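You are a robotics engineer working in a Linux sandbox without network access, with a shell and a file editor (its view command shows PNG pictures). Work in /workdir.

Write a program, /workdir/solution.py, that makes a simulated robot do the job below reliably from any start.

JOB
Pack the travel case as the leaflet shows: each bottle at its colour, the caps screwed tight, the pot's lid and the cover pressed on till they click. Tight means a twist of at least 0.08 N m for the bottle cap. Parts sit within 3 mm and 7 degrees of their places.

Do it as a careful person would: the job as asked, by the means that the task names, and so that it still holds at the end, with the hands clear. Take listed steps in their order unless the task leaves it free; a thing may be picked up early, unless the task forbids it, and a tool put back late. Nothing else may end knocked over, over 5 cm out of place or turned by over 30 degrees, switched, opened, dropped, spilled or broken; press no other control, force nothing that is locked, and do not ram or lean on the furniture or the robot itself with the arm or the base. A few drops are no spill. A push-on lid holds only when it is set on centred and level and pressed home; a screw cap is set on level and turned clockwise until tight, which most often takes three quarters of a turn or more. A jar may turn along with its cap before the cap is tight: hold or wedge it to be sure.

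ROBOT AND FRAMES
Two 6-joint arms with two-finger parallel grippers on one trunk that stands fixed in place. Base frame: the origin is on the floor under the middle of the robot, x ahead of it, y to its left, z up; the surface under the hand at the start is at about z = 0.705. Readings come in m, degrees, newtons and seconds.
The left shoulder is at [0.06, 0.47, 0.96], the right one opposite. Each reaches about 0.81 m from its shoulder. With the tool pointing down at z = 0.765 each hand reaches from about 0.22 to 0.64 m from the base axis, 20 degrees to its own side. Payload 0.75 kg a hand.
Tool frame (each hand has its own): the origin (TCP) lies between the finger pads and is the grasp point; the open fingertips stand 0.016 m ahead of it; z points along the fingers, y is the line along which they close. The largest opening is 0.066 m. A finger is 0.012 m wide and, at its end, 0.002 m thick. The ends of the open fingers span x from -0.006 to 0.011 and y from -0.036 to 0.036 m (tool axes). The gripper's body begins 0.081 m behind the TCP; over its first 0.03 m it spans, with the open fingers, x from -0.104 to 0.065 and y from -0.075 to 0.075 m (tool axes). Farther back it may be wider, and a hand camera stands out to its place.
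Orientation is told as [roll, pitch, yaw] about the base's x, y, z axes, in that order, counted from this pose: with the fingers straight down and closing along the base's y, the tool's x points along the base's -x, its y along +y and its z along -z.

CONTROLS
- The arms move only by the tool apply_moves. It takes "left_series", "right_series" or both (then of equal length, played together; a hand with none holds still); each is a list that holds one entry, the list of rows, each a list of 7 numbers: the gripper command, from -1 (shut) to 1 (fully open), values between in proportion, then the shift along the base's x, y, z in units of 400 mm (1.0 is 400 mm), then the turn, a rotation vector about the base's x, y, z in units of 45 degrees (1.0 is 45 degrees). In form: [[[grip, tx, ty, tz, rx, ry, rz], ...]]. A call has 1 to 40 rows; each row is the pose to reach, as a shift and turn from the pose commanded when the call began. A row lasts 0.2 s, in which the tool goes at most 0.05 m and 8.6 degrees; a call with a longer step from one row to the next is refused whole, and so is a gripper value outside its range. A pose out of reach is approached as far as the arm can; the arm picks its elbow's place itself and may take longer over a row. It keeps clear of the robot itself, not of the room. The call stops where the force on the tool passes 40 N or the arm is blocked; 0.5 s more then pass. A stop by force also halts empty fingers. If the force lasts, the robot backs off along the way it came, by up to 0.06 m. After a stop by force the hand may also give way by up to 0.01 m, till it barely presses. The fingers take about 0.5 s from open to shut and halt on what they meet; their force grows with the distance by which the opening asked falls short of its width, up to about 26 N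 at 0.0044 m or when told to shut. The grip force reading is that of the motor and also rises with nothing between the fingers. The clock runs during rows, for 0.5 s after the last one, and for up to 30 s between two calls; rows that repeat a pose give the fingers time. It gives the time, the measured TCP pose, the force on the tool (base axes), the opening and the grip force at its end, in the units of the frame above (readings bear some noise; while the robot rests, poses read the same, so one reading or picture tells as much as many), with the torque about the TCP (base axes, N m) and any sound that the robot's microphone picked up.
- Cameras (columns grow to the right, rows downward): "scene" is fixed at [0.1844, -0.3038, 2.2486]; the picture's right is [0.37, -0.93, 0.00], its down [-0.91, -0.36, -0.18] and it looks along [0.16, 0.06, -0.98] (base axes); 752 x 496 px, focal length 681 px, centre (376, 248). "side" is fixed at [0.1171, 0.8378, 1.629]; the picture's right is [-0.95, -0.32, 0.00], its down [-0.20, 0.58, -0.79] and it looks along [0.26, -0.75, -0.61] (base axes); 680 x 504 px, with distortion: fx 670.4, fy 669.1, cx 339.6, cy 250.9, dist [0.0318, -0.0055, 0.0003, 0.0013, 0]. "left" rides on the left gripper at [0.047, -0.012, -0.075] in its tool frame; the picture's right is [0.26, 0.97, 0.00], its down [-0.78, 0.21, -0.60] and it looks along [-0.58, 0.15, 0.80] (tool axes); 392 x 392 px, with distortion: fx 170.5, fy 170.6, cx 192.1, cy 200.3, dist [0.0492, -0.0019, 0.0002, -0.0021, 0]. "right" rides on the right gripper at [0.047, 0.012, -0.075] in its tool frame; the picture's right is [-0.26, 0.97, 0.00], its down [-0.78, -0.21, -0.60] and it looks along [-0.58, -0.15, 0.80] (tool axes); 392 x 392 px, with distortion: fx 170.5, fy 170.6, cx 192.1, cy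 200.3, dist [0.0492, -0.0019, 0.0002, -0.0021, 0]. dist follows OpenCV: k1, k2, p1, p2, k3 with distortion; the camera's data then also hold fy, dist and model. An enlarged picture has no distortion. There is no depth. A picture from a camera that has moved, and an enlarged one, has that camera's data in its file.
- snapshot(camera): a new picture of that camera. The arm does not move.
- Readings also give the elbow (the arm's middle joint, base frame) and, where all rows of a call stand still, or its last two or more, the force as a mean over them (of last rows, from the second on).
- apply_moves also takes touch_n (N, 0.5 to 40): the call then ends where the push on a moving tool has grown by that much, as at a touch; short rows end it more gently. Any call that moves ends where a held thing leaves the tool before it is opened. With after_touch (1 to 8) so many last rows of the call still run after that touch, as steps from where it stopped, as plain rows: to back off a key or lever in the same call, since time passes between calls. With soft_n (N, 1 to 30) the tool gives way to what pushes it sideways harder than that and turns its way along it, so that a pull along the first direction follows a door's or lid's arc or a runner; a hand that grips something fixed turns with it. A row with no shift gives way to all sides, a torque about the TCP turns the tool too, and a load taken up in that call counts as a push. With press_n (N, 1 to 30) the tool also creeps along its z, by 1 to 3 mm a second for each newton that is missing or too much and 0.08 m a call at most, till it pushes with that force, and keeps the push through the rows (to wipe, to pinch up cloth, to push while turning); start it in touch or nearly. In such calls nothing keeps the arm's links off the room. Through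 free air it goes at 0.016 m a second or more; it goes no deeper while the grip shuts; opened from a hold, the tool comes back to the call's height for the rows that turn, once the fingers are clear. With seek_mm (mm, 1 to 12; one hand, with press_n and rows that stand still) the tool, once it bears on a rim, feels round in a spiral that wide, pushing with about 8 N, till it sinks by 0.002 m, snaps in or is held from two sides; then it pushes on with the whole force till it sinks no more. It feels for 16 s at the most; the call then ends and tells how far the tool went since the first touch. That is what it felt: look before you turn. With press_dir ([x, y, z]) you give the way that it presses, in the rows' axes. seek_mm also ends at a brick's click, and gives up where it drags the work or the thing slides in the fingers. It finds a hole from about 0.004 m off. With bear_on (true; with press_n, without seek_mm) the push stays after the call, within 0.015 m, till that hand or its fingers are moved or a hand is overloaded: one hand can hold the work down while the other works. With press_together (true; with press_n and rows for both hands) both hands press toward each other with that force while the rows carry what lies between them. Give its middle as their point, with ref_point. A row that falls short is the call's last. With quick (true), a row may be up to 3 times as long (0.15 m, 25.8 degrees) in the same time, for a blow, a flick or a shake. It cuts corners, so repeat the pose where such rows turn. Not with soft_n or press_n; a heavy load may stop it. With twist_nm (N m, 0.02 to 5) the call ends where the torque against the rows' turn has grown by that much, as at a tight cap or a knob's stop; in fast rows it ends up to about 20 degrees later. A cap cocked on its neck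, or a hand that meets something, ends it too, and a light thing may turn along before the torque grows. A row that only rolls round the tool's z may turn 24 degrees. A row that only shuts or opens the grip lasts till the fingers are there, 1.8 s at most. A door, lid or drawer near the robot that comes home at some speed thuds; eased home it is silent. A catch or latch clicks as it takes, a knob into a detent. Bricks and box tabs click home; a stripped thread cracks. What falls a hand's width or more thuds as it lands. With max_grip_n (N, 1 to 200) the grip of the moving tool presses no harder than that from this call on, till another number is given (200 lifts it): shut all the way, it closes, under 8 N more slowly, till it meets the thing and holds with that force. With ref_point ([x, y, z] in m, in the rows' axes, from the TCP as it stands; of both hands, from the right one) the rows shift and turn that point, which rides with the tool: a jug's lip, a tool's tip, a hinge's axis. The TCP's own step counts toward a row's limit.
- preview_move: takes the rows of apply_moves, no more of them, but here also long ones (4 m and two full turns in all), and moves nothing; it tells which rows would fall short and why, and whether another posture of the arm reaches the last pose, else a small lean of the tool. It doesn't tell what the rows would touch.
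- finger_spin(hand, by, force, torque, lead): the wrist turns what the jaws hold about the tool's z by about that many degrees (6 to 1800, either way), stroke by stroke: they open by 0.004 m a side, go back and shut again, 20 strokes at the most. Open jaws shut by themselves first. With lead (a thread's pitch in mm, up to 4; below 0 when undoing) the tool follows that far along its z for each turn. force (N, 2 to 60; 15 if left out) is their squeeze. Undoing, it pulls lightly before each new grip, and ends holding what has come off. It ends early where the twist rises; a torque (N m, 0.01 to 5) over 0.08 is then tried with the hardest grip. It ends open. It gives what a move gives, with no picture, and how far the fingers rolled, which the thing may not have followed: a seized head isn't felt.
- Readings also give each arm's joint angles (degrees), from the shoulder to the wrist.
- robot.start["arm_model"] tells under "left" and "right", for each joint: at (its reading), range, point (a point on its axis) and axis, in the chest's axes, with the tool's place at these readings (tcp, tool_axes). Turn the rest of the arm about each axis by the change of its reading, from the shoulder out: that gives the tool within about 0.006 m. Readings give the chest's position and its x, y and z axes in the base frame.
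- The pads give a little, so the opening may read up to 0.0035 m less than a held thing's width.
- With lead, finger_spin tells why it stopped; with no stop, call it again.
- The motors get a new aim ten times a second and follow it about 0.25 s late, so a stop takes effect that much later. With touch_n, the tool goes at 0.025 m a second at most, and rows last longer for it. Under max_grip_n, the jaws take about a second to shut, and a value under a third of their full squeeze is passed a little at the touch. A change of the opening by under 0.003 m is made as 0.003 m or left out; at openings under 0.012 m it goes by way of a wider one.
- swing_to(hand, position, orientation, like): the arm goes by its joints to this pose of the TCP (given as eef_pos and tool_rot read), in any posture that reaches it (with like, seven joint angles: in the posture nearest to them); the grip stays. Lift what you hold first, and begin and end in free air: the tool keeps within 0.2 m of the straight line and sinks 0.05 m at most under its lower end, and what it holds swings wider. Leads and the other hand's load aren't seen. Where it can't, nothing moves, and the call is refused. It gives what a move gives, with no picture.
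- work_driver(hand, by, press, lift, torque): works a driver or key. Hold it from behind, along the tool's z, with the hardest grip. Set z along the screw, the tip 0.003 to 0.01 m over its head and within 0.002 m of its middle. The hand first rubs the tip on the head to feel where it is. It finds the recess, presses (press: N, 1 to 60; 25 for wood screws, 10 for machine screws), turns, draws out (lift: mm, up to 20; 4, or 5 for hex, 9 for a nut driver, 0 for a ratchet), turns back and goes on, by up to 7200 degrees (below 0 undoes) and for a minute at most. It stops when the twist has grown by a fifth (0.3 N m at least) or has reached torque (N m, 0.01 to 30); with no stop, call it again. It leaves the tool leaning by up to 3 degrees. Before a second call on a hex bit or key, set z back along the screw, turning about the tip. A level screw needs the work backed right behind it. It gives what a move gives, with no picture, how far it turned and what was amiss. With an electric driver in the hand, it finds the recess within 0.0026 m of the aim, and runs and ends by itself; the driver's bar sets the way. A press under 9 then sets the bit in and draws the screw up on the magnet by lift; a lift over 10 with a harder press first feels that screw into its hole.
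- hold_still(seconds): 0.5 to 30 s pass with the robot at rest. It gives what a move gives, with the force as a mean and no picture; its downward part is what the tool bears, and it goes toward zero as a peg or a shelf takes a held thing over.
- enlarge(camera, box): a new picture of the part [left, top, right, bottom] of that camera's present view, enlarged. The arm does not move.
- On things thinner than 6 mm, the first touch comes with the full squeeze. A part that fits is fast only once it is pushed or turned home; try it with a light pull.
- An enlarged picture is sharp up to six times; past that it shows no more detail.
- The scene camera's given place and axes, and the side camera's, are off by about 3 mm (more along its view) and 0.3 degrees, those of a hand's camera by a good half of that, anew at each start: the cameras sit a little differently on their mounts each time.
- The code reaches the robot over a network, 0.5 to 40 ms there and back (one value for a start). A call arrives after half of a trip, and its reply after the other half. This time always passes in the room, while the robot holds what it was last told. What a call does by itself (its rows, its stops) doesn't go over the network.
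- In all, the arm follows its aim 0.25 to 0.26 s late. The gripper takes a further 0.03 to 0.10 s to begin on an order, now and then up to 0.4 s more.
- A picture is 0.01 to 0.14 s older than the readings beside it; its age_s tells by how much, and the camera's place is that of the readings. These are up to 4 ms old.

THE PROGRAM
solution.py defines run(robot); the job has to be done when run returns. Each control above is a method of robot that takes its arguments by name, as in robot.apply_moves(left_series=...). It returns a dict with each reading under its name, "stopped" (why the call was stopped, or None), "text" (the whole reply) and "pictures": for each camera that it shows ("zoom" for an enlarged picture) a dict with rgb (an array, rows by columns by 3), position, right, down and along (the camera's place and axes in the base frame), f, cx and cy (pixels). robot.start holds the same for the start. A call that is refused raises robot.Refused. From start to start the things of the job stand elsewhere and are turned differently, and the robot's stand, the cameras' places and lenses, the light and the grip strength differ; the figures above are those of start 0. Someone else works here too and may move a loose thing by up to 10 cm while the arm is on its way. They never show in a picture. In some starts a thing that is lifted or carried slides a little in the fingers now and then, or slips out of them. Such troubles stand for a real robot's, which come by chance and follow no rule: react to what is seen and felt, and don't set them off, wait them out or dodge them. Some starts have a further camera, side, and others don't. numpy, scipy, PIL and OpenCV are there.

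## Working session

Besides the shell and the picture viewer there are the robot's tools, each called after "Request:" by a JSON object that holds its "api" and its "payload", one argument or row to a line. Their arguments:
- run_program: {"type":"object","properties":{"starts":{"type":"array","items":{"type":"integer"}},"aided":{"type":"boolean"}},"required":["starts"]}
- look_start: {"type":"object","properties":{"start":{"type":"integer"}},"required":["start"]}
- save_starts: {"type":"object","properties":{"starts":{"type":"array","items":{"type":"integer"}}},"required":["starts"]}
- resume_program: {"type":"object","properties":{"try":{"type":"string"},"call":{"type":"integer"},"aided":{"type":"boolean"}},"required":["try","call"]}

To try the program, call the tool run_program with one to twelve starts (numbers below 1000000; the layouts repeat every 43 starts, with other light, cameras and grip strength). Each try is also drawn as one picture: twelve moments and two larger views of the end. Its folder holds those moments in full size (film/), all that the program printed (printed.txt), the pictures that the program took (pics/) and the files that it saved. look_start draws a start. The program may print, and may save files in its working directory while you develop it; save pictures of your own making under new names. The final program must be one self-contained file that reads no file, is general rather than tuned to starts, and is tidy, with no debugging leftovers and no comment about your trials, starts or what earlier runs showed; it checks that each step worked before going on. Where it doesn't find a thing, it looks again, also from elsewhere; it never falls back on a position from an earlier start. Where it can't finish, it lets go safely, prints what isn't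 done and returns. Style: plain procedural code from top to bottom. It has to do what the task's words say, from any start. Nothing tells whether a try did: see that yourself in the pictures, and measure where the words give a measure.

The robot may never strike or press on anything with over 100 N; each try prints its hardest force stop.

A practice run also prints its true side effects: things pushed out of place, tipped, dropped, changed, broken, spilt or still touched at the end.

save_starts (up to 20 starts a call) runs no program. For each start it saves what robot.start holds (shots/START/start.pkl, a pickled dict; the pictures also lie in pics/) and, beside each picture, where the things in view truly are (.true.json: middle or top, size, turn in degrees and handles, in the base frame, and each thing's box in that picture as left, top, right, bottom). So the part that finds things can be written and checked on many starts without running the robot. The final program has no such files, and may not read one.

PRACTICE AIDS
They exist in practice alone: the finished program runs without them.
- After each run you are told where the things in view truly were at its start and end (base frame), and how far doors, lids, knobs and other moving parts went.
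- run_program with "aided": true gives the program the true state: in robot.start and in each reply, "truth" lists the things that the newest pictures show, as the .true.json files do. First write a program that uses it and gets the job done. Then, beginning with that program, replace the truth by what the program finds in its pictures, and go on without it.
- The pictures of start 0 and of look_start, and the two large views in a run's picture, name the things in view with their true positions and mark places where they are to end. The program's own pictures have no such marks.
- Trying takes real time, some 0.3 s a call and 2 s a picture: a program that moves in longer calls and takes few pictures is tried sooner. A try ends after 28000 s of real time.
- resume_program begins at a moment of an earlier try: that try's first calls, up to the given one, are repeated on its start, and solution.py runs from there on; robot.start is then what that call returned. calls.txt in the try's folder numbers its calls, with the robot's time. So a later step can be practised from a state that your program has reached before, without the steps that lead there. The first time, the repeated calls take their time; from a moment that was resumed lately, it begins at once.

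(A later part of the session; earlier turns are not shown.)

```bash
cd /workdir && cat src/i_handle.py
```

```text
# ---------------------------------------------------------------- handling

# The push down on a cap (N), the push on it along the case (N) and the twist that ends the turn (N m).
STROKES = (5, 0, 0.10), (13, 0, 0.10), (16, 0, 0.10), (20, 0, 0.12), (8, 3.5, 0.12), (8, 5, 0.12)
HARDEST = 3    # the stroke with the hardest push; those after it wedge the bottle


def blockers(arm, thing):
    return others_than(thing, arm.held) + ([held_pose(arm)] if arm.held else [])


def look_at(arm, name, doubt):
    """Fits a mapped thing to what the hand's camera shows. Gives it and the share of its outline that fits."""
    thing = world.things[name]
    view = close_up(arm.name, corners_of(thing, 0.006 + 1.5 * doubt))
    if view is None:
        return thing, 0
    found, share = fit_resting(view, thing, doubt, blockers(arm, thing))
    log('look', name, (middle(found) - middle(thing)) * 1e3, np.degrees(turn_between(thing.R, found.R)), '%.2f' % share); dump(name, view, [found], blockers(arm, thing))  #D
    return found, share


def confirm(arm, name):
    """Makes sure with the hand's camera that a thing lies as it is mapped, and refines that."""
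    mapped = world.things[name]
    found, share = look_at(arm, name, 0.007 if name == "cover" else 0.005)
    if share < (0.6 if name in ("case", "cover") else 0.75):
        view = close_up(arm.name, corners_of(mapped, 0.06))
        other = view and search(arm.name, view, mapped, blockers(arm, mapped), (mark(mapped), 0.035))
        if other and other.share > share + 0.05:
            found, share = other, other.share
        log('searched', name, other and (other.share, (middle(other) - middle(mapped)) * 1e3))  #D
    if share < 0.45:
        if share > 0.25 and refutations(mapped):
            return    # it shows poorly from here, but has been found anew at this very place
        world.refuted.append(world.things.pop(name))
        raise Trouble(f"the {name} is not where it was")
    enter(name, found)
    turned = norm(found.R[:, 2] - mapped.R[:, 2] if found.kind in ROUND else turn_between(mapped.R, found.R))
    if norm(middle(found) - middle(mapped)) > 0.012 or turned > 0.2:
        raise Trouble(f"the {name} lies otherwise than planned")


def check_grip(arm):
    if abs(arm.width - arm.gripped) > 0.003:
        raise Trouble(f"the {arm.held.kind} is not in the fingers as it should be")


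def check_hold(arm):
    """Sees with the hand's camera how the thing sits in the fingers: it may have slid."""
    check_grip(arm)
    thing, (p, R) = held_pose(arm), tool(arm)
    view, pinch = close_up(arm.name, corners_of(thing, 0.008)), p + R @ PINCH
    others = [world.things["case"]] if thing.kind != "case" and "case" in world.things else []
    seen, share = refit(view, thing, spread_of([0.001, 0.0002, 0.001], [2, 1.5, 1], R), 0.003, others, pinch)
    log('held', thing.kind, (seen.p + seen.R @ thing.R.T @ (pinch - thing.p) - pinch) @ R * 1e3, np.degrees(turn_between(thing.R, seen.R) @ R), '%.2f' % share)  #D
    if share < 0.75:
        loose, down = spread_of([0.004, 0.0002, 0.004], [2, 8, 1], R), R[2, 1] * R[:, 1] - UP
        trials = [shifted(thing, np.r_[slide * down, pitch * R[:, 1]], pinch)
                  for slide in (-0.005, 0, 0.005, 0.011) for pitch in (0, -0.2, 0.2)]
        fits = [refit(view, trial, loose, 0.004, others, pinch) for trial in trials]
        other, better = max(fits, key=lambda fit: fit[1])
        if better > share + (0.15 if better > 0.7 else 0.3):
            seen, share = other, better
            log('SLID', (seen.p + seen.R @ thing.R.T @ (pinch - thing.p) - pinch) @ R * 1e3, np.degrees(turn_between(thing.R, seen.R) @ R), '%.2f' % share)  #D
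    dump('held', view, [seen], others)  #D
    if share > 0.5:
        arm.hold = (seen.p - p) @ R, R.T @ seen.R


def shut_on(arm, thing, move):
    """Shuts the fingers on a thing: they set it straight and in the middle between them."""
    (p, R), planned = tool(arm), move.take[1].T
    pitch = np.arctan2(*(R.T @ thing.R[:, 2])[::2]) - np.arctan2(*planned[::2, 2])
    arm.hold = (thing.p - p) @ R * [1, 0, 1] - planned @ move.take[0] * [0, 1, 0], about(1, pitch) @ planned
    set_opening(arm, 0)
    state(arm, 'shut')  #D
    arm.held, arm.gripped = thing, move.width - 0.0015
    check_grip(arm)


def way_out(arm):
    """How far the held thing has to rise to come clear of the case."""
    thing, case = held_pose(arm), world.things.get("case")
    if thing.kind == "case" or not case or distance(case, thing.p * [1, 1, 0] + BOARD_Z * UP) > 0.005:
        return 0
    return max(0, BOARD_Z + HOVER[thing.kind] - thing.p[2])


def take(name, move):
    """Grips a thing as planned and lifts it, unless it is a cap that is already on its thread."""
    arm = move.arm

    def grip_pose():
        thing = swung(world.things[name], move.take, move.swing)
        return placed(thing, move.take[0]), thing.R @ move.take[1]

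    p, R = grip_pose()
    openings = [min(move.width + extra, FULL_OPEN) for extra in (0.018, 0.013, 0.008)]
    others = others_than(world.things[name])
    set_opening(arm, next((w for w in openings if jaw_room(arm, p, R, LIFT, w, others) > 0.003), openings[-1]))
    travel(arm, joints(arm, p - BACK_OFF * R[:, 2], R))
    confirm(arm, name)
    p, R = grip_pose()
    glide(arm, p - 0.022 * R[:, 2], R)
    settle(arm, 0.001, 0.002, tries=3)
    glide(arm, p, R, 0.008)
    if norm(miss(arm)[:3]) > 0.007:
        raise Trouble(f"the fingers met something on their way to the {name}")
    settle(arm, tries=6)
    state(arm, 'at')  #D
    enter(name, swung(world.things[name], move.take, move.swing))
    shut_on(arm, world.things[name], move)
    world.handled.add(name)
    world.refuted = [wrong for wrong in world.refuted if wrong.kind != arm.held.kind]
    if name not in world.threaded or norm(arm.held.p - seat(name).p) > 0.012:
        world.threaded.discard(name)
        rise(arm, max(LIFT, way_out(arm)))
    state(arm, 'lifted')  #D
    check_hold(arm)


def aim(arm, goal, R, height=0.0):
    """The tool pose, turned about as R, that holds the thing at this height over its goal."""
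    axes = R @ arm.hold[1]
    if goal.kind in ROUND:
        R = turn(np.cross(axes[:, 2], goal.R[:, 2])) @ R
    else:
        side = np.sign(axes[:, 0] @ goal.R[:, 0])
        R = goal.R * [side, side, 1] @ arm.hold[1].T
    return goal.p + height * UP - R @ arm.hold[0], R


def carry(arm, p, R):
    travel(arm, joints(arm, p, R))
    check_hold(arm)


def lower(arm, p, R, step, tries=2):
    """Lowers the tool to a pose in steps, keeping it in line, till it bears on something. Gives the height left."""
    height = tool(arm, arm.goal)[0][2] - p[2]
    for height in np.linspace(height, 0, max(int(height / step), 0) + 2)[1:]:
        glide(arm, p + height * UP, R, 0.004)
        state(arm, 'low%.0f' % (height * 1e3))  #D
        if miss(arm)[2] < -0.0045:
            break
        settle(arm, height=0.01, tries=tries)
    return tool(arm)[0][2] - p[2]


def ease(arm):
    """Takes the load off a tool that bears on something."""
    p, R = tool(arm, arm.goal)
    arm.push = np.zeros(6)
    glide(arm, np.r_[p[:2], tool(arm)[0][2]], R, 0.004)


def clings(arm, thing):
    """Whether a thin-walled thing that was let go at this pose has come along with one of the open fingers."""
    p, R = tool(arm)
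    along = moved(thing, p + R @ arm.hold[0], thing.R)
    view = thing.kind in ROUND and close_up(arm.name, np.vstack([corners_of(t, 0.008) for t in (thing, along)]))
    if not view:
        return False
    fits = [refit(view, trial, spread_of(0.004, 2), 0.005, []) for trial in (thing, along)]
    found, share = max(fits, key=lambda fit: fit[1])
    way, come = ((thing.p - other.p) @ R[:, 2] for other in (along, found))
    log('cling', thing.kind, '%.1f' % (way * 1e3), ['%.2f %.1f' % (s, (thing.p - f.p) @ R[:, 2] * 1e3) for f, s in fits]); dump('cling', view, [found])  #D
    return share > 0.4 and come > max(0.003, 0.4 * way)


def let_go(arm, placed_as=None):
    """Opens the fingers and draws them off gently. If the thing clings to them, they press it back and open wider."""
    thing, width = placed_as or held_pose(arm), arm.width
    ease(arm)
    arm.held = None
    for extra, dip in ((0.009, 0), (0.012, 0.006), (0.015, 0.009), (0.018, 0.012)):
        if dip:
            draw_back(arm, -0.015 - dip)
        set_opening(arm, width + extra)
        state(arm, 'open')  #D
        draw_back(arm, 0.015 + dip, 3)
        if not clings(arm, thing):
            break
    draw_back(arm, BACK_OFF - 0.015)


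def set_down(name, move):
    """Sets the held thing down on the board."""
    arm = move.arm
    carry(arm, *aim(arm, move.goal, move.put, LIFT))
    glide(arm, *aim(arm, move.goal, move.put, 0.01))
    settle(arm, 0.002, 0.002, tries=3)
    left = lower(arm, *aim(arm, move.goal, move.put, -0.008), 0.005, 0)
    check_grip(arm)
    if left > 0.02:
        raise Trouble(f"something is under the {name}")
    enter(name, grounded(moved(move.goal, held_pose(arm).p, move.goal.R)))
    let_go(arm, world.things[name])


def sight_cost(arm, p, R):
    """How ill this tool pose suits a look along the whole case, past the fingers and the held thing."""
    q = joints(arm, p, R)
    if q is None:
        return np.inf
    view = moved(world.cameras[arm.name], p + R @ arm.mount[0], R @ arm.mount[1])
    middle_line = placed(world.things["case"], np.linspace([-0.1, 0, CASE_TOP], [0.1, 0, CASE_TOP], 20))
    seen = in_sight(view, middle_line, [held_pose(arm, q), *fingers(p, R, arm.width)], 0.005)
    return strain(arm, p[None], R[None], 0)[0] + 9 * (room_at(arm, q) < 0.02) - 8 * seen.mean()


def stands_beside(arm, p, R):
    """The best place on either side of the case to look at it from, with the cover in the hand."""
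    stands = []
    for aside in (0.095, -0.145):
        places = [p + aside * arm.side * R[:, 1] + back * np.cross(UP, R[:, 1]) for back in np.linspace(-0.08, 0.08, 5)]
        stands.append(min((sight_cost(arm, place, R) + 12 * norm(place - p), *place) for place in places))
    log('stands', [(((np.array(s[1:]) - p) @ R * 100).round().tolist(), round(float(s[0]), 1)) for s in stands])  #D
    return [np.array(place) for cost, *place in stands if cost < 3 or cost == min(stands)[0]]


def sight_seat(name, move):
    """Carries the thing to where the hand's camera sees past it, and finds its place exactly."""
    arm, kind, sightings = move.arm, KIT[name][0], []
    p, R = aim(arm, seat(name), move.put, HOVER[kind] - SEAT[kind])
    for stand in stands_beside(arm, p, R) if kind == "cover" else [p]:
        carry(arm, stand, R)
        case, share = look_at(arm, "case", 0.005)
        sightings += [case] * int(share > 0.45)
    if not sightings:
        raise Trouble("the case is not where it was")
    first, last = sightings[0], sightings[-1]
    enter("case", moved(first, (first.p + last.p) / 2, turn(turn_between(first.R, last.R) / 2) @ first.R))
    goal = seat(name)
    if name in HOSTS:
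        host, share = look_at(arm, HOSTS[name], 0.002)
        if share > 0.5:
            goal.p[:2] = host.p[:2]
    return goal


def offers(goal, aside):
    """The poses in which a thing is offered to its place if it may be missing that by so much."""
    poses = [goal] if aside < 0.002 else []
    if aside and goal.kind == "cover":
        poses += [moved(goal, goal.p, about(2, side * aside / 0.1) @ goal.R) for side in (1, -1)]
    shifts = ring(aside, 0, round(aside / 0.00035)) if aside else []
    return poses + [moved(goal, placed(goal, shift), goal.R) for shift in shifts]


def insert(name, move):
    """Lowers the held thing into its place, offering it anew a little aside as long as it bears on the rim."""
    arm, kind = move.arm, KIT[name][0]
    mouth, hover = MOUTH[kind] - SEAT[kind], HOVER[kind] - SEAT[kind]
    landing = THREAD if kind == "cap" else 0
    for aside in (0, 0.0013, 0.0026):
        goal = sight_seat(name, move)
        glide(arm, *aim(arm, goal, move.put, hover))
        for offer in offers(goal, aside):
            glide(arm, *aim(arm, offer, move.put, mouth + 0.005))
            settle(arm, 0.0005, tilt=0.006 if kind == "cover" else 0.012)
            state(arm, 'offer')  #D
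            lower(arm, *aim(arm, offer, move.put, max(mouth - 0.008, landing)), 0.003)
            if miss(arm)[2] > -0.0045:
                lower(arm, *aim(arm, offer, move.put, landing - 0.006), 0.006, 1)
            check_hold(arm)
            height = held_pose(arm).p[2] - goal.p[2]
            log('HEIGHT', name, (offer.p - goal.p) @ goal.R * 1e3, np.degrees(turn_between(goal.R, offer.R))[2].round(1), '%.1f' % (height * 1e3), (held_pose(arm).p - goal.p)[:2] @ goal.R[:2, :2] * 1e3)  #D
            if height < min((mouth + landing) / 2, landing + 0.007):
                return goal
        glide(arm, *aim(arm, goal, move.put, hover))
    raise Trouble(f"the {name} does not go into its place")


def press_home(arm):
    """Presses the held lid or cover harder and harder till it clicks."""
    for force in range(4, 33, 4):
        if "snap" not in world.heard:
            set_push(arm, -force * UP, 0.4)
            state(arm, 'push%d' % force)  #D
    if "snap" not in world.heard:
        raise Trouble(f"the {arm.held.kind} did not click")


def roll_to(arm, degrees, **options):
    """Turns the last joint alone. False if the robot stopped it."""
    return follow(arm, [np.r_[arm.goal[:5], np.radians(degrees)]], **options)


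def roll_along(arm, direction):
    """The last joint's angle at which the fingers close along this direction."""
    x, y, _ = direction @ tool(arm, arm.goal)[1]
    return (np.degrees(arm.goal[5] + np.arctan2(-x, y)) + 120) % 180 - 120


def regrip(move, degrees):
    """Opens the fingers round the cap, turns them to this angle and takes it anew, upright and in the middle."""
    arm = move.arm
    ease(arm)
    cap = held_pose(arm)
    p = cap.p + move.take[0][2] * UP
    arm.held, arm.opening = None, 0.031
    if p[2] - tool(arm)[0][2] > 0.003:    # they have slid down, and must not wedge on the bottle's shoulder
        rise(arm, p[2] - tool(arm)[0][2], 0.002)
    set_opening(arm, arm.opening)
    roll_to(arm, degrees)
    R = tool(arm, arm.goal)[1]
    glide(arm, p, turn(np.cross(R[:, 2], -UP)) @ R, 0.004)
    settle(arm, height=0.001, tries=6)
    state(arm, 'back')  #D
    shut_on(arm, moved(cap, cap.p, LEVEL), move)
    check_hold(arm)


def screw(name, move, goal):
    """Runs the cap down, then tightens it under pushes that brake the bottle or wedge it in its socket."""
    arm, stage, felt = move.arm, 0, False
    for stroke in range(11):
        force, wedge, twist = STROKES[stage]
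        first, last = roll_along(arm, goal.R[:, 0]) + np.array([-30, 45]) if wedge else (-150, 145)
        if name in world.threaded or abs(arm.hold[0][0]) > 0.002 or abs(arm.hold[1][0, 2]) > 0.05:
            regrip(move, first)
        height = tool(arm)[0][2]
        ease(arm)
        rise(arm, -0.002, 0.004)
        set_push(arm, wedge * goal.R[:, 0] - force * UP, 0.6)
        state(arm, 'push')  #D
        tight = not roll_to(arm, last, twist_nm=twist)
        world.threaded.add(name)
        state(arm, 't%d/%.2f' % (np.degrees(arm.q[5]), np.degrees(arm.goal[5] - arm.q[5])))  #D
        check_hold(arm)
        down = held_pose(arm).p[2] - goal.p[2] < 0.0025
        slid = stage > 0 and height - tool(arm)[0][2] > 0.007    # fingertips on the bottle's shoulder turn no cap
        log('STROKE', stroke, force, 'h%.1f' % ((held_pose(arm).p[2] - goal.p[2]) * 1e3), tight, wedge, round(first), 'drop%.1f' % ((height - tool(arm)[0][2]) * 1e3))  #D
        felt = felt or down and tight and not slid
        if down and felt and stage >= HARDEST:
            return
        if down and stage == len(STROKES) - 1:
            world.doubts.append(f"the {name} is screwed down, but its twist was not felt")
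            return
        if down and slid:
            stage = max(stage, HARDEST) + 1
        elif down and (stroke or tight) or stroke > 2 and stage < 2:
            stage += 1
    world.threaded.discard(name)
    raise Trouble(f"the {name} does not screw down")


def check_packed(arm, name):
    """Looks whether the thing has stayed in its place. If not, it comes off the map with what it is fastened to."""
    for way in (0, 0.03):
        if way:
            draw_back(arm, way)
        case, share = look_at(arm, "case", 0.005)
        if share > 0.45:
            enter("case", case)
        found, share = look_at(arm, name, 0.004)
        if share > (0.8 if name == "soap" else 0.45) and norm((found.p - world.things[name].p) * [1, 1, 0.6]) < 0.0045:
            return
    if name == "cover":
        world.doubts.append("the cover clicked, but was not seen well afterwards")
        return
    world.things.pop(name)
    world.things.pop(HOSTS.get(name), None)
    raise Trouble(f"the {name} has not stayed in its place")


def pack(name, move):
    """Puts the held thing into its place and makes it fast."""
    arm, kind = move.arm, KIT[name][0]
    world.heard = ""
    goal = seat(name) if name in world.threaded else insert(name, move)
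    save_state('inserted ' + name)  #D
    if kind == "cap":
        screw(name, move, goal)
    elif kind in ("lid", "cover"):
        press_home(arm)
    world.fastened |= {name} & set(HOSTS)
    for other in [name] + [other for other in world.fastened if HOSTS[other] == name]:
        enter(other, packed(other))
    let_go(arm, goal)
    check_packed(arm, name)


def put_back(name, arm):
    """After a setback: sets a thing that is still held down where it came from, and frees the hand."""
    if arm.held and name in world.threaded:
        enter(name, seat(name))
        let_go(arm)
    elif arm.held and arm.width > arm.gripped / 2:
        thing, arm.gripped = arm.held, arm.width
        ease(arm)
        rise(arm, way_out(arm))
        set_down(name, Record(arm=arm, goal=thing, put=thing.R @ arm.hold[1].T))
    elif arm.held:
        world.refuted.append(world.things.pop(name))
        let_go(arm)
    elif tool(arm)[0][2] < BOARD_Z + 0.11:
        ease(arm)
        draw_back(arm)
```

```bash
cd /workdir && cat src/w_main.py
```

```text
# ---------------------------------------------------------------- the job

def wake(robot):
    world.robot, world.things = robot, {"deck": new_thing("deck", None, [0, 0, 0.835], LEVEL)}
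    world.arms = {name: Record(name=name, side=side, shoulder=np.array([0.06, 0.47 * side, 0.96]),
                               signs=np.array([-side, 1, 1, -side, 1, -side]), error=np.zeros(9),
                               spread=ERROR_SPREAD, opening=FULL_OPEN, held=None)
                  for name, side in (("left", 1), ("right", -1))}
    take_reading(robot.start)
    world.scene_shift = np.zeros(3)    # correction of the scene camera's place
    world.refuted, world.failed = [], []    # poses of things that were not there, and of tools that brought no headway
    world.handled, world.threaded = set(), set()    # names of things once gripped, and of caps once turned
    world.fastened = set()    # names of caps and lids made fast
    world.doubts, world.idle = [], 0    # what could not be made sure of, and the moves since the last headway
    world.cameras = {name: view_from(picture) for name, picture in robot.start["pictures"].items()}
    for arm in world.arms.values():
        (p, R), view = tool(arm), world.cameras[arm.name]
        arm.mount = (view.p - p) @ R, R.T @ view.R
        lose_track(arm)


def to_do(names):
    return [name for name in names if name not in world.things or not world.things[name].packed]


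def choose_move(names):
    """The next move towards packing one of these things: the name of what to move, and how."""
    if "case" not in world.things:
        raise Trouble("the case was not found")
    if to_do(STEPS[1]) and neck_reach(world.things["case"]) > SCREW_REACH + 0.008:
        move = plan_case()
        if move:
            return "case", move
    names = [name for name in names if name in world.things]
    for name in names:
        move = plan(world.things[name], [seat(name)], [0], True)
        if move:
            return name, move
    for name in names:
        other, move = plan_clearing(name)
        if move:
            return other, move
    for swing in np.radians([15, -15, 30, -30]) if "cover" in names else ():
        move = plan(world.things["cover"], [seat("cover")], [0], True, swing)
        if move:
            return "cover", move
    for name in names:
        world.refuted.append(world.things.pop(name))
    raise Trouble("no way was found to the next thing")


def free_hands(name):
    """Leaves both hands empty: a held thing goes back to its place or, failing that, straight down."""
    for arm in world.arms.values():
        try:
            put_back(name, arm)
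        except (Trouble, world.robot.Refused) as trouble:
            print("Setback:", trouble)
            if arm.held:
                p, R = tool(arm, arm.goal)
                lower(arm, p + (TABLE_Z - 0.01 - corners_of(held_pose(arm))[:, 2].min()) * UP, R, 0.006, 0)
                world.things.pop(name, None)
                let_go(arm)


def work():
    """Makes moves in the leaflet's order till all is packed, or till too many in a row bring no headway."""
    setbacks, fewest = dict.fromkeys([*KIT, None], 0), len(KIT)
    while to_do(sum(STEPS, [])) and world.idle < 14:
        name = None
        try:
            survey()
            save_state('round')  #D
            name, move = choose_move(sorted(next(filter(None, map(to_do, STEPS))), key=setbacks.get))
            log('MOVE', name, move.arm.name, move.last, move.width, 't%.0f' % world.reading['time_s'])  #D
            world.failed.append(move.start)
            take(name, move)
            world.failed[-1] = move.end
            (pack if move.last else set_down)(name, move)
        except (Trouble, world.robot.Refused) as trouble:
            print("Setback:", trouble)
            log('TROUBLE', trouble)  #D
            setbacks[name] += 1
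            free_hands(name)
        world.idle += 1
        if len(to_do(KIT)) < fewest:
            world.idle, world.failed, fewest = 0, [], len(to_do(KIT))


def run(robot):
    wake(robot)
    try:
        for arm in world.arms.values():
            park(arm)
        map_table()
        search_scene(list(KIT))
        for arm in world.arms.values():
            calibrate(arm)
            log(arm.name, np.degrees(arm.error[:6]), arm.error[6:] * 1000, arm.mount[0] * 1e3)  #D
            park(arm)
        work()
        for arm in world.arms.values():
            park(arm)
    except (Trouble, robot.Refused) as trouble:
        print("Stopped:", trouble)
    left = to_do(sum(STEPS, []))
    print("Not done: " + ", ".join(left) if left else "The case is packed.")
    for doubt in world.doubts:
        print("Unsure:", doubt)
```

```bash
cd /workdir && cat src/g_find.py
```

```text
# ---------------------------------------------------------------- finding things

LEVEL, ON_SIDE, ON_FACE, OVERTURNED = np.eye(3), about(0, np.pi / 2), about(1, np.pi / 2), about(1, np.pi)
ROUND = ("bottle", "cap", "pot", "lid")
ASKEW = about(1, 0.4)
RESTS = {"bottle": [LEVEL, ON_FACE], "cap": [LEVEL, ASKEW, ON_FACE], "pot": [LEVEL, ON_FACE, OVERTURNED],
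         "lid": [LEVEL, ON_FACE], "soap": [LEVEL, ON_SIDE, ON_FACE], "cover": [LEVEL, ON_SIDE]}
TABLE = np.array([0.47, 0, TABLE_Z]), np.array([0.3, 0.55])    # middle and half size of the searched area


def grid(half, gap):
    x, y = (np.arange(-(size // gap), size // gap + 0.5) * gap for size in np.broadcast_to(half, 2))
    return np.stack(np.meshgrid(x, y, 0), -1).reshape(-1, 3)


def over_board(points, margin=0.0):
    board = world.things.get("board")
    return board is None or (abs((points - board.p) @ board.R)[..., :2] < np.array([0.26, 0.16]) - margin).all(-1)


def mark(thing):
    """The point by which a thing is searched: its middle, or the cover's handle."""
    return placed(thing, np.array([0, 0, 0.089])) if thing.kind == "cover" else middle(thing)


def grounded(thing):
    """The thing raised or lowered so that it lies on the board or the table."""
    if thing.kind == "board":
        return moved(thing, np.r_[thing.p[:2], BOARD_Z], thing.R)
    points = placed(thing, np.vstack([part.corners for part in thing.pieces]))
    floor = BOARD_Z if over_board(middle(thing), -0.04 if thing.kind == "cover" else 0) else TABLE_Z
    return moved(thing, thing.p + (floor - points[:, 2].min()) * UP, thing.R)


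def stood(thing, R, place):
    thing = moved(thing, np.zeros(3), R)
    return grounded(moved(thing, place - mark(thing), R))


def sides(view, corners, shifts, gap):
    """The colours a gap within and a gap without the outline of these corners, at each shift."""
    points, normals = contour(view, corners)
    points, normals = points[::len(points) // 32 + 1], normals[::len(points) // 32 + 1]
    pixels, gap = project(view, points), gap * view.f / norm(corners.mean(0) - view.p)
    depth = np.minimum(gap, 0.8 * ((pixels - pixels.mean(0)) * normals).sum(1))[:, None]
    pixels = project(view, points + shifts[:, None])
    return sample(view.image, pixels - depth * normals), sample(view.image, pixels + gap * normals)


def handle_shown(view, cover, shifts=np.zeros((1, 3))):
    """How surely the handle is bluer than what is all round it, as it is even when seen through the cover."""
    inner, outer = sides(view, placed(cover, cover.pieces[1].corners), shifts, 0.006)
    return ramp(ramp(np.log((inner + 8) / (outer + 8)) @ [-1, 0, 1], 0.005, 0.035).mean(1), 0.3, 0.85)


def scan(view, thing, shifts, gap):
    """How well the thing's outline suits the view at each shift, give or take the gap."""
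    total, count = np.zeros(len(shifts)), 0
    for corners, colour in [hull for part in [thing, *contents(thing)] for hull in outlines(part)]:
        inner, outer = sides(view, corners, shifts, gap)
        contrast = norm(inner - outer) / (norm(inner + outer) / 2 + 20)
        weight = np.ptp(corners, axis=0).max() ** 0.5
        total += weight * (contrast / (contrast + 0.1) * edge_likeness(inner, outer, colour)).mean(1)
        count += weight
    return 0.75 * total / count + 0.25 * handle_shown(view, thing, shifts) if thing.kind == "cover" else total / count


def promise(view, thing, scale):
    """A chart of the view that is over 0.25 where the thing's mark may lie. Scale: pixels to the metre."""
    def blurred(chart, metres):
        return cv2.GaussianBlur(chart, (0, 0), metres * scale)

    logs = np.log(view.image + 8)
    if thing.colour in HUES:
        chart = blurred(likeness(view.image, thing.colour), 0.012 if thing.kind == "case" else 0.003)
        label = int(0.026 * scale) | 1 if thing.kind == "bottle" else 1
        return cv2.dilate(chart, np.ones((label, label)))
    if thing.kind == "cover":
        return 12 * (blurred(logs[..., 2] - logs[..., 0], 0.003) - blurred(logs[..., 2] - logs[..., 0], 0.012))
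    if thing.kind == "board":
        return np.ones_like(logs[..., 0])
    detail = abs(blurred(logs[..., 1], 0.001) - blurred(logs[..., 1], 0.003))
    return 25 * blurred(np.minimum(detail, 0.04), 0.008) * likeness(blurred(view.image, 0.003), "white")


def is_possible(view, cover, others):
    """Whether the cover could be seen to lie so: it reaches into no other thing, nor under the robot's deck."""
    near = [t for t in others if t.kind in SKINS and norm(t.p - middle(cover)) < 0.23]
    return in_sight(view, middle(cover)[None], [world.things["deck"]])[0] and all(
        distance(cover, placed(other, SKINS[other.kind])).min() > -0.007 for other in near)


def guesses(view, thing, others, area):
    """Resting poses of the thing that suit the view, with their scores, and the spacing of those tried."""
    size = np.ptp(corners_of(moved(thing, thing.p, LEVEL)), axis=0).max()
    gap = max(0.0035, size / 42)
    chart = promise(view, thing, view.f / norm(area[0] - view.p))
    blockers = [t for t in [*others, *view.fingers] if t.kind in ("deck", "leaflet", "finger")]
    found = []
    for cell in area[0] + grid(area[1] + 13 * gap, 27 * gap):
        for rest in RESTS.get(thing.kind, [LEVEL]):
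            shifts = grid(13.5 * gap, gap)
            marks = mark(stood(thing, rest, cell)) + shifts
            keep = in_sight(view, marks, blockers) & (sample(chart, project(view, marks)) > 0.25)
            keep &= (abs(marks - area[0])[:, :2] < area[1]).all(1)
            for other in others if thing.kind != "board" else ():
                keep[keep] = distance(other, marks[keep]) > 0.002
            shifts = shifts[keep]
            upright = thing.kind in ROUND and abs(rest[2, 2]) > 0.99
            halves = (0,) if upright or thing.kind in ("board", "soap") else (0, np.pi)
            for half in halves if len(shifts) else ():
                yaws = [0] if upright else half + np.linspace(0, np.pi, int(size / gap), endpoint=False)
                scores = np.array([scan(view, stood(thing, about(2, yaw) @ rest, cell), shifts, gap) for yaw in yaws])
                for i, j in zip(*np.unravel_index((-scores).argsort(None)[:60], scores.shape)):
                    guess = stood(thing, about(2, yaws[i]) @ rest, cell + shifts[j])
                    if thing.kind != "cover" or is_possible(view, guess, others):
                        found.append((scores[i, j], guess))
                        break
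    return sorted(found, key=lambda pair: -pair[0]), gap


def askew(thing):
    return abs(thing.R[2]).max() < 0.998 and not (thing.kind in ROUND and abs(thing.R[2, 2]) < 0.06)


def levelled(thing):
    """The thing tipped back onto the side that is nearest to lying flat."""
    axis = thing.R[:, abs(thing.R[2]).argmax()]
    spin = np.cross(axis * np.sign(axis[2]), UP)
    return grounded(shifted(thing, np.r_[0, 0, 0, spin / np.sinc(np.arcsin(norm(spin)) / np.pi)], middle(thing)))


def right_way_round(view, thing):
    """A cap or a lid, turned end for end if need be: its open end shows a bright rim round a dark hollow."""
    facing = (view.p - middle(thing)) @ thing.R[:, 2] / norm(view.p - middle(thing))
    radius, _, height = thing.pieces[0].corners.max(0)
    rim, within = (sample(view.image, project(view, placed(thing, ring(radius - inset, height * (facing > 0))))).sum(1)
                   for inset in (0.0018, 0.0045))
    hollow = np.median((rim + 12) / (within + 12))
    log('   hollow', thing.kind, '%.2f %.2f' % (facing, hollow)) if hollow > 1.1 or facing < -0.3 else 0  #D
    if facing > 0.3 and hollow > 1.13 or facing < -0.5 and hollow < 1.06:
        return shifted(thing, np.r_[0, 0, 0, np.pi * thing.R[:, 1]], middle(thing))
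    return thing


def fit_resting(view, thing, doubt, others):
    """Fits a thing that lies flat; lets it lean or lie higher only if that fits clearly better."""
    size = np.ptp(corners_of(thing), axis=0).max()
    yaw = 0.01 if thing.kind in ROUND and abs(thing.R[2, 2]) > 0.7 else np.degrees(2 * doubt / size)
    height = {"board": 0.015, "soap": 0.002}.get(thing.kind, 0.0008)
    spread, start = spread_of([doubt, doubt, height], [0.01, 0.01, yaw]), levelled(thing) if askew(thing) else thing
    flat, share = refit(view, start, spread, doubt, others)
    # Long parallel edges can lead a fit astray: it is begun anew from places close by.
    extent, reach, least = {"case": ([0.016, 0.011], doubt, 0), "cover": ([0.016, 0.006], 0.003, 0.8)}.get(
        thing.kind, (0, 0.002, 0.8))
    for shift in sorted(grid(extent, 0.005), key=norm):
        if share < 0.8:
            nearby = moved(start, start.p + about(2, np.arctan2(*start.R[1::-1, 0])) @ shift, start.R)
            other, better = refit(view, nearby, spread, reach, others)
            if better > max(share + 0.03, least):
                flat, share = other, better
    if askew(thing) or share < 0.8 and not thing.packed and thing.kind not in ("board", "case"):
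        loose = spread_of(0.003, np.degrees(0.005 / size))
        free, better = refit(view, thing if askew(thing) else flat, loose, 0.004, others)
        if better > share + (0.12 if askew(thing) else 0.15):
            flat, share = free, better - 0.1
    if thing.kind in ("cap", "lid") and share > 0.65 and not thing.packed:
        flat = right_way_round(view, flat)
    return flat, share


def refutations(thing):
    """How often a thing of this kind has turned out not to be at this place."""
    return sum(wrong.kind == thing.kind and norm(middle(wrong) - middle(thing)) < 0.015 for wrong in world.refuted)


def examine(view, guess, doubt, others):
    """Fits a guess to a close view. Gives it with the share that speaks for it; a cover must show its handle."""
    found, share = fit_resting(view, guess, doubt, others)
    if found.kind == "cover":
        twin = shifted(found, np.r_[0, 0, 0, np.pi * UP], placed(found, np.array([0, 0, 0.041])))
        found = max(found, twin, key=lambda cover: handle_shown(view, cover))
        share *= 0.6 + 0.4 * handle_shown(view, found)[0]
    elif found.R[2, 2] < 0.7:
        share -= 0.08
    return Record(**{**vars(found), "share": share})


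def search(camera, view, thing, others, area, hints=()):
    """Searches a view for a thing and checks the best guesses and the hints in enlarged pictures. Gives it or None."""
    found, gap = guesses(view, thing, others, area)
    found = [pair for pair in found[:40] if refutations(pair[1]) < 3][:8] + [(1, hint) for hint in hints]
    least = 0.6 if thing.kind == "cover" and world.idle < 4 else 0.5
    best, best_score, best_merit = None, 0, 0
    for score, guess in found:
        close = score > max(0.12, 0.7 * best_score) and close_up(camera, corners_of(guess, 3 * gap))
        if close:
            guess = examine(close, guess, 1.5 * gap, others)
            merit = guess.share - 0.12 * refutations(guess)
            log('   guess', thing.kind, '%.2f %.2f' % (score, guess.share), middle(guess) * 1e3, guess.R[2, 2].round(2))  #D
            if guess.share > least and merit > best_merit:
                best, best_score, best_merit = guess, score, merit
    return best


def find_leaflet(view):
    """Finds the leaflet on its stand beside the board, by its print. The start picture shows what an arm hides."""
    place = world.things["board"].p * [1, 1, 0] + [0, -0.5, TABLE_Z]
    scale = view.f / norm(place - view.p)
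    view.image = np.maximum(view.image, world.cameras["scene"].image)
    light = np.log(view.image.sum(2) + 24)
    paper = cv2.morphologyEx(light, cv2.MORPH_CLOSE, np.ones((int(0.02 * scale) | 1,) * 2))
    ink = ramp(paper - light, 0.1, 0.4) * ramp(paper - np.percentile(paper, 90), -0.6, -0.3)
    ink = np.minimum(cv2.GaussianBlur(ink.astype(np.float32), (0, 0), 0.006 * scale), 0.15)
    spots = grid(1.25, 0.1)
    sign = 1.0 * (abs(spots).max(1) < 0.95) - (abs(spots).max(1) > 1.05)
    spots = SHEET.mean(0) + spots[:, :2] @ (SHEET[[2, 1]] - SHEET[0]) / 2
    places, turns = place + grid(0.15, 0.008), [about(2, yaw) for yaw in np.radians(np.arange(-135, -75, 3))]
    scores = np.array([sample(ink, project(view, spots @ R.T + places[:, None])) @ sign for R in turns])
    i, j = np.unravel_index(scores.argmax(), scores.shape)
    leaflet = new_thing("leaflet", "white", places[j], turns[i])
    if scores.max() > 10:
        world.things["leaflet"] = refit(view, leaflet, spread_of([0.01, 0.01, 0.0003], [0.01, 0.01, 3]), 0.012, [])[0]


def overview(area):
    return close_up("scene", area[0] + plate(*np.outer(area[1] + 0.05, [-1, 1]).ravel(), 0.03))


def round_board():
    return world.things["board"].p + [0, 0.06, 0], np.array([0.21, 0.37])


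def map_table():
    """Finds the board and the leaflet. The board's known size tells the scene camera's true height."""
    view, fixed = overview(TABLE), others_than()
    case = search("scene", view, new_thing(*KIT["case"], TABLE[0], LEVEL), fixed, TABLE)
    for area in ([(case.p, 0.12)] if case else []) + [TABLE]:
        board = search("scene", view, new_thing("board", "dark", TABLE[0], LEVEL), fixed, area)
        if board:
            world.scene_shift = (BOARD_Z - board.p[2]) * UP
            world.things["board"] = grounded(board)
            return find_leaflet(snapshot("scene"))
    raise Trouble("the board was not found")


def missing():
    return [name for name in KIT if name not in world.things and name not in world.fastened]


def lodgings(name):
    """How a thing that has been in a hand may have dropped into its place, or be wedged there."""
    if name not in world.handled or name == "case" or "case" not in world.things:
        return []
    place = seat(name)
    ways = [(THREAD * (place.kind == "cap"), 0)]
    if name not in HOSTS and name != "cover":
        ways += [(0.65 * (MOUTH[place.kind] - SEAT[place.kind]), lean) for lean in (-0.2, 0.2)]
    return [shifted(place, np.r_[height * UP, lean * place.R[:, 1]], place.p) for height, lean in ways]


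def search_scene(names):
    """Searches the scene camera's view for these things: round the board, then on the whole table."""
    for area in (round_board(), TABLE):
        view = overview(area) if names else None
        for name in list(names):
            thing = new_thing(*KIT[name], area[0], LEVEL)
            thing = search("scene", view, thing, others_than(thing, world.things.get(name)), area, lodgings(name))
            if thing:
                enter(name, thing)
                names = [other for other in names if other != name]


def search_by_hand():
    """Takes the hands' cameras over the table till the missing things are found."""
    for x, y in ((-0.12, -0.15), (0.08, -0.15), (-0.12, 0.08), (0.08, 0.1), (-0.12, 0.3), (0.08, 0.33), (0, -0.33)):
        place = world.things["board"].p + [x, y, 0]
        arm, area = world.arms["left" if place[1] > 0 else "right"], (place, 0.14)
        park(world.arms["right" if place[1] > 0 else "left"])
        if missing() and look_down(arm, place, 0, 0, 1.0):
            view = close_up(arm.name, place + plate(-0.17, 0.17, -0.17, 0.17, 0.02))
            for name in missing():
                thing = new_thing(*KIT[name], place, LEVEL)
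                thing = search(arm.name, view, thing, others_than(thing), area)
                if thing and thing.share > 0.65:
                    enter(name, thing)
    park(arm)


def survey():
    """Brings the map up to date: things may have been moved, or have slipped."""
    for arm in world.arms.values():
        park(arm)
    view, lost = overview(round_board()), missing()
    for name, thing in list(world.things.items()):
        if name in KIT and not thing.packed:
            found, share = fit_resting(view, thing, 0.006, others_than(thing))
            doubt = 0.009 if askew(thing) else 0.003
            changed = norm(middle(found) - middle(thing)) > doubt or found.R[:, 2] @ thing.R[:, 2] < 0
            if share < 0.55:
                lost.append(name)
            elif changed and not askew(found):
                enter(name, found)
            log('   survey', name, '%.2f' % share, (middle(found) - middle(thing)) * 1e3) if share < .6 or norm(middle(found) - middle(thing)) > 0.003 else 0  #D
    log('SURVEY', lost); dump('survey', view, [t for n, t in world.things.items() if n in KIT])  #D
    search_scene(lost)
    search_by_hand()
```

```bash
cd /workdir && cat src/c_vision.py && cat src/x_dev.py
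```

```text
# ---------------------------------------------------------------- seeing

# Hue angle, its tolerance and the least saturation, in the plane of log(R/G) and log(B/G).
HUES = {"blue": (125, 30, 0.30), "pink": (20, 26, 0.25), "purple": (66, 23, 0.22),
        "yellow": (-82, 17, 0.55), "orange": (-50, 18, 0.5), "green": (-148, 31, 0.35)}


def grain_of(image):
    """The usual difference between pixels close by, taken as an edge is."""
    image = cv2.blur(image, (1, 3))
    return np.median(norm(image[::3, 2:] - image[::3, :-2]))


def view_from(picture, arm=None):
    """A picture without distortion and its camera; a hand's camera is put where the calibration has it."""
    image, f = picture["rgb"].astype(np.float32), picture["f"]
    centre = np.array([picture["cx"], picture["cy"]]) - 0.5
    if "dist" in picture:
        lens = np.array([[f, 0, centre[0]], [0, picture["fy"], centre[1]], [0, 0, 1]])
        f *= 1 + max(0, picture["dist"][0]) * (norm(centre) / f) ** 2 * 0.8
        plain = np.array([[f, 0, centre[0]], [0, f, centre[1]], [0, 0, 1]])
        size = image.shape[1::-1]
        maps = cv2.initUndistortRectifyMap(lens, np.array(picture["dist"]), None, plain, size, cv2.CV_32FC1)
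        image = np.clip(cv2.remap(image, *maps, cv2.INTER_CUBIC, borderMode=cv2.BORDER_REPLICATE), 0, 255)
    axes = Rotation.from_matrix(np.array([picture[k] for k in ("right", "down", "along")]).T).as_matrix()
    view = Record(image=image, f=f, centre=centre, p=np.array(picture["position"], float), R=axes, fingers=[],
                  grain=grain_of(image), lens=(picture["f"], picture.get("dist", [0])[0]))
    if arm:
        mount_camera(view, arm)
    else:
        view.p += world.scene_shift
    return view


def mount_camera(view, arm, q=None):
    p, R = tool(arm, q)
    view.p, view.R, view.fingers = p + R @ arm.mount[0], R @ arm.mount[1], fingers(p, R, arm.width)


def project(view, points):
    local = (points - view.p) @ view.R
    return view.centre + view.f * local[..., :2] / np.maximum(local[..., 2:], 1e-3)


def sample(image, pixels):
    flat = pixels.astype(np.float32).reshape(-1, pixels.shape[-2], 2)
    found = cv2.remap(image, flat[..., 0], flat[..., 1], cv2.INTER_LINEAR)
    return found.reshape(pixels.shape[:-1] + image.shape[2:])


def in_sight(view, points, blockers, margin=0.002):
    pixels, size = project(view, points), np.array(view.image.shape[1::-1])
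    seen = ((points - view.p) @ view.R[:, 2] > 0.02) & (pixels > 3).all(1) & (pixels < size - 4).all(1)
    for thing in blockers:
        if seen.any():
            seen[seen] = ~hides(thing, view.p, points[seen], margin)
    return seen


def ramp(value, low, high):
    return np.clip((value - low) / (high - low), 0, 1)


def likeness(rgb, colour):
    """How well pixels fit a colour, from 0 to 1."""
    logs = np.log(rgb + 4)
    red, blue = logs[..., 0] - logs[..., 1], logs[..., 2] - logs[..., 1]
    strength = np.hypot(red, blue)
    if colour not in HUES:
        return ramp(strength, 0.42, 0.3)
    hue, tolerance, least = HUES[colour]
    off = (np.degrees(np.arctan2(blue, red)) - hue + 180) % 360 - 180
    return np.exp(-(off / tolerance) ** 4) * ramp(strength, 0.65 * least, 1.25 * least)


def edge_likeness(inner, outer, colour):
    """How well the colours on both sides of an edge fit the outline of a thing."""
    if colour in HUES:
        return np.clip(likeness(inner, colour) - 0.8 * likeness(outer, colour), 0, 1)
    brighter = np.log((inner.sum(-1) + 12) / (outer.sum(-1) + 12))
    if colour == "white":
        return likeness(inner, colour) * (0.6 + 0.4 * ramp(brighter, 0.02, 0.4))
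    if colour == "dark":
        return likeness(inner, colour) * ramp(-brighter, 0.02, 0.4)
    return np.ones(brighter.shape)


def contour(view, corners):
    """Points along the outline of the corners' hull, and the outward normals in the picture."""
    pixels = project(view, corners)
    order = cv2.convexHull(pixels.astype(np.float32), returnPoints=False)[:, 0]
    order = np.r_[order, order[0]]
    steps = np.diff(pixels[order], axis=0)
    run = np.r_[0, np.cumsum(norm(steps))]
    along = np.linspace(0, run[-1], int(np.clip(run[-1] / 4, 24, 240)), endpoint=False)
    i = np.searchsorted(run, along, "right") - 1
    share = ((along - run[i]) / norm(steps)[i])[:, None]
    points = corners[order[i]] * (1 - share) + corners[order[i + 1]] * share
    return points, steps[i, ::-1] * [1, -1] / norm(steps)[i, None]


def outlines(thing, close=False):
    """The hulls whose outlines show in a picture, each with its colour. Seen close, a cap's rounded edge is none."""
    hulls = [(part.corners, thing.colour) for part in thing.pieces]
    if thing.kind == "case":
        hulls = [(np.vstack([corners for corners, _ in hulls]), "blue")]
        for colour in ("pink", "yellow", "green"):
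            for y in (-0.0214, 0.0214):
                x = PLACES[colour]
                hulls.append((plate(x - 0.014, x + 0.014, y - 0.00225, y + 0.00225, CASE_TOP), colour))
    elif thing.kind == "cap" and not close:
        hulls.append((ring(0.012, 0.0177), "white"))
    elif thing.kind == "cover":
        hulls[1] = (hulls[1][0], "blue")
    elif thing.kind == "leaflet":
        hulls = [(SHEET, "white")]
    elif thing.kind == "finger":
        hulls = hulls[:1]
    return [(placed(thing, corners), colour) for corners, colour in hulls]


def find_edges(view, points, normals, colour, reach):
    """For each outline point, how many pixels outward the best edge lies (nan where there is none)."""
    steps = np.arange(-reach - 3, reach + 3.01, 0.5)
    across = project(view, points)[:, None] + steps[:, None] * normals[:, None]
    rgb = sum(sample(view.image, across + k * normals[:, None, ::-1] * [1, -1]) for k in (-1, 0, 1)) / 3
    count = len(steps) - 12
    inner, outer = (sum(rgb[:, k:k + count] for k in ks) / 4 for ks in (range(4), range(9, 13)))
    step = norm(rgb[:, 8:-4] - rgb[:, 4:-8])
    contrast = step / (norm(inner + outer) / 2 + 20)
    nearness = np.exp(-0.5 * (steps[6:-6] / reach) ** 2)
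    score = contrast / (contrast + 0.1) * edge_likeness(inner, outer, colour) * nearness
    before, here, after = contrast[:, :-2], contrast[:, 1:-1], contrast[:, 2:]
    score = score[:, 1:-1] * ((here >= before) & (here >= after) & (here > 0.04) & (step[:, 1:-1] > 2.5 * view.grain))
    best = np.arange(len(points)), score.argmax(1)
    fine = 0.25 * (before - after)[best] / ((before - 2 * here + after)[best] - 1e-9)
    return np.where(score[best] > 0.08, steps[7:-7][best[1]] + fine, np.nan)


def measure(view, thing, blockers, reach):
    """The visible outline points, their pixel offsets and how these change as a point moves."""
    found = [np.zeros((0, 7))]
    for corners, colour in outlines(thing, view.f / norm(thing.p - view.p) > 3200):
        points, normals = contour(view, corners)
        seen = in_sight(view, points, blockers)
        if thing.kind == "finger":
            seen &= (points - thing.p) @ thing.R[:, 2] > -0.025
        elif thing.kind in ("bottle", "pot"):
            seen &= ~hides(thing, view.p, 2 * points - view.p, -0.0003)
        elif thing.kind == "cover" and colour == "blue":
            seen &= ~hides(thing, view.p, points, -0.003)
        if seen.any():
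            points, normals = points[seen], normals[seen]
            local = (points - view.p) @ view.R
            slope = np.c_[normals, -(normals * local[:, :2]).sum(1) / local[:, 2]] * view.f / local[:, 2:]
            found.append(np.c_[points, slope @ view.R.T, find_edges(view, points, normals, colour, reach)])
    found = np.vstack(found)
    if thing.kind == "bottle":    # where its label lies on the outline, no edge of its colour is to be expected
        found = found[~np.isnan(found[:, 6]) | (abs((found[:, :3] - thing.p) @ thing.R[:, 2] - 0.0415) > 0.0125)]
    return found[:, :3], found[:, 3:6], found[:, 6]


def shifted(thing, twist, pivot):
    R = turn(twist[3:])
    return moved(thing, pivot + twist[:3] + R @ (thing.p - pivot), R @ thing.R)


def align(views, things, pivot, spread, reaches, others=(), start=(0, 0, 0, 0, 0, 0)):
    """The shift and turn about the pivot that lays the things' outlines on the edges in the views.

    Also gives its information matrix, and how many outline points fit of how many in sight.
    """
    twist, prior = np.array(start, float), np.linalg.inv(spread)
    for reach in reaches:
        trial = [shifted(thing, twist, pivot) for thing in things]
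        rows, offsets = [], []
        for view in views:
            for thing in trial:
                blockers = [t for t in [*trial, *others, *view.fingers]
                            if t is not thing and t.kind != "board" and thing.kind != "finger"]
                points, slope, offset = measure(view, thing, blockers, reach)
                rows.append(np.c_[slope, np.cross(points - pivot - twist[:3], slope)])
                offsets.append(offset)
        rows, offsets = np.vstack(rows), np.hstack(offsets)
        in_view, rows, offsets = len(offsets), rows[~np.isnan(offsets)], offsets[~np.isnan(offsets)]
        step, error = np.zeros(6), np.maximum(0.25, 0.0002 * norm(rows[:, :3]))
        for scale in np.array([4, 2, 1, 1, 1]) * max(reach / 3, 0.8):
            weight = 1 / (1 + ((offsets - rows @ step) / scale) ** 2) ** 2 / error ** 2 / max(1, len(offsets) / 10)
            information = rows.T @ (rows * weight[:, None]) + prior
            step = np.linalg.solve(information, rows.T @ (weight * offsets) - prior @ twist)
        twist = twist + step
    fitting = (abs(offsets - rows @ step) < np.maximum(1.2, 2 * error)).sum()
    return Record(twist=twist, information=information, fitting=fitting, in_view=in_view)


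def spread_of(shift, spin, axes=np.eye(3)):
    """A covariance from standard deviations (m, degrees) along the given axes."""
    frame = np.kron(np.eye(2), axes)
    return frame @ np.diag(np.r_[np.broadcast_to(shift, 3), np.radians(np.broadcast_to(spin, 3))] ** 2) @ frame.T


def snapshot(camera):
    reply = world.robot.snapshot(camera=camera)
    return view_from(reply["pictures"][camera], world.arms.get(camera))


def close_up(camera, points):
    """An enlarged view that holds the points, or None where the camera is not turned to them."""
    view, arm = world.cameras[camera], world.arms.get(camera)
    if arm:
        mount_camera(view, arm)
    rays = (project(view, points) - view.centre) / view.f
    rays *= 1 + view.lens[1] * np.minimum(norm(rays), 2)[:, None] ** 2
    size = np.array(view.image.shape[1::-1])
    pixels = np.clip(view.centre + view.lens[0] * rays, 0, size)
    if np.ptp(pixels, axis=0).min() < 2:
        return None
    least = max(1 / 6, 0.0002 * view.f / norm(points.mean(0) - view.p))
    span = size * np.clip((np.ptp(pixels, axis=0) / size).max(), least, 1)
    corner = np.clip((pixels.min(0) + pixels.max(0) - span) / 2, 0, size - span)
    box = [int(round(value)) for value in (*corner, *(corner + span))]
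    reply = world.robot.enlarge(camera=camera, box=box)
    return view_from(reply["pictures"]["zoom"], arm)


def refit(view, thing, spread, doubt, others, pivot=None):
    """Fits a thing to a view, searching `doubt` metres round its outline. Gives the thing and the share that fits."""
    pivot = middle(thing) if pivot is None else pivot
    reach = int(np.clip(doubt * view.f / norm(np.vstack([corners_of(thing), pivot]) - view.p).min(), 3, 40))
    reaches = [r for r in (reach, reach // 2, reach // 4) if r > 4] + [4, 3, 3]
    fit = align([view], [thing, *contents(thing)], pivot, spread, reaches, others)
    return shifted(thing, fit.twist, pivot), fit.fitting / max(fit.in_view, 30)

import pickle
np.set_printoptions(precision=1,suppress=True,linewidth=190)
LOG=open('log.txt','w')
def log(*a): print(*a,file=LOG,flush=True)
def dump(name,view,things,others=()):
    dump.n=getattr(dump,'n',0)+1; name=name.replace(' ','_')
    pickle.dump((Record(**{**vars(view),'image':view.image.astype(np.uint8)}),things,others),open('v%03d_%s.pkl'%(dump.n,name),'wb'))
    import json; json.dump(getattr(dump,'truth',None),open('t%03d.json'%dump.n,'w'),default=lambda o:np.array(o).tolist())
    k=2 if view.image.shape[1]<400 else 1
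    im=cv2.resize((255*(view.image/255)**0.6).astype(np.uint8),None,fx=k,fy=k,interpolation=cv2.INTER_CUBIC)
    for t in things:
        for corners,col in outlines(t,view.f/norm(t.p-view.p)>3200):
            P,N=contour(view,corners); ok=in_sight(view,P,[b for b in [*things,*others,*view.fingers] if b is not t and b.kind not in('board','case')])
            if t.kind in ('bottle','pot'): ok&=~hides(t,view.p,2*P-view.p,-0.0003)
            if ok.any():
                for u,o in zip(project(view,P[ok]),find_edges(view,P[ok],N[ok],col,3)): cv2.circle(im,tuple(((u+.5)*k-.5).round().astype(int)),k,(0,255,0) if abs(o)<1.2 else (255,0,0),-1)
    cv2.putText(im,'%d %s'%(dump.n,name),(5,30),0,1.1,(255,255,0),2); cv2.imwrite('d%03d_%s.jpg'%(dump.n,name),im[...,::-1]); LOG.write('   [%d]\n'%dump.n)
def state(arm,tag):
    r=world.reading; p,R=tool(arm); h=arm.name
    print(arm.side,*arm.command,*arm.q,*r[h+'_wrist_force'],*r[h+'_moment'],file=open('k.txt','a'))
    extra={k:str(v)[:90] for k,v in r.items() if k in('heard','stopped') and v}
    log(' %-9s'%tag,'t%.0f'%r['time_s'],'z%.1f'%((p[2]-BOARD_Z)*1000),miss(arm)[:3]*1000,np.degrees(miss(arm)[3:]),'Fz%.0f'%r[h+'_wrist_force'][2],'Mz%.2f'%r[h+'_moment'][2],'w%.1f'%(arm.width*1000),extra or '')
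class Counted:
    cap=2700
    def __init__(s,robot,n=0): s.r,s.n,s.start,s.Refused=robot,n,robot.start,robot.Refused
    def __getattr__(s,k):
        f=getattr(s.r,k)
        def g(**kw):
            s.n+=1; r=f(**kw)
            if r.get('time_s',0)>s.cap: raise RuntimeError('dev time cap')
            if r.get('truth') and k in('enlarge','snapshot'): dump.truth=r['truth']
            return r
        return g
def save_state(tag=''):
    pickle.dump({k:v for k,v in vars(world).items() if k!='robot'},open('state_%d.pkl'%world.robot.n,'wb')); log('STATE',tag,world.robot.n)
def restore(robot,path):
    n=int(path.split('_')[-1][:-4]); vars(world).update(pickle.load(open('/workdir/runs/'+path,'rb'))); world.robot=Counted(robot,n); take_reading(robot.start)
    for t in world.things.values(): t.pieces=SHAPES[t.kind]
    vars(world).setdefault('threaded',set())
main=run
def run(robot):
    import traceback
    try: run2(robot)
    except Exception: log(traceback.format_exc()[-900:]); print('CRASH',traceback.format_exc()[-300:])
def run2(robot): main(Counted(robot))
def go_on():
    try:
        work()
        for arm in world.arms.values(): park(arm)
    except Trouble as t: print('Stopped',t)
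    print(to_do(sum(STEPS,[])))
```

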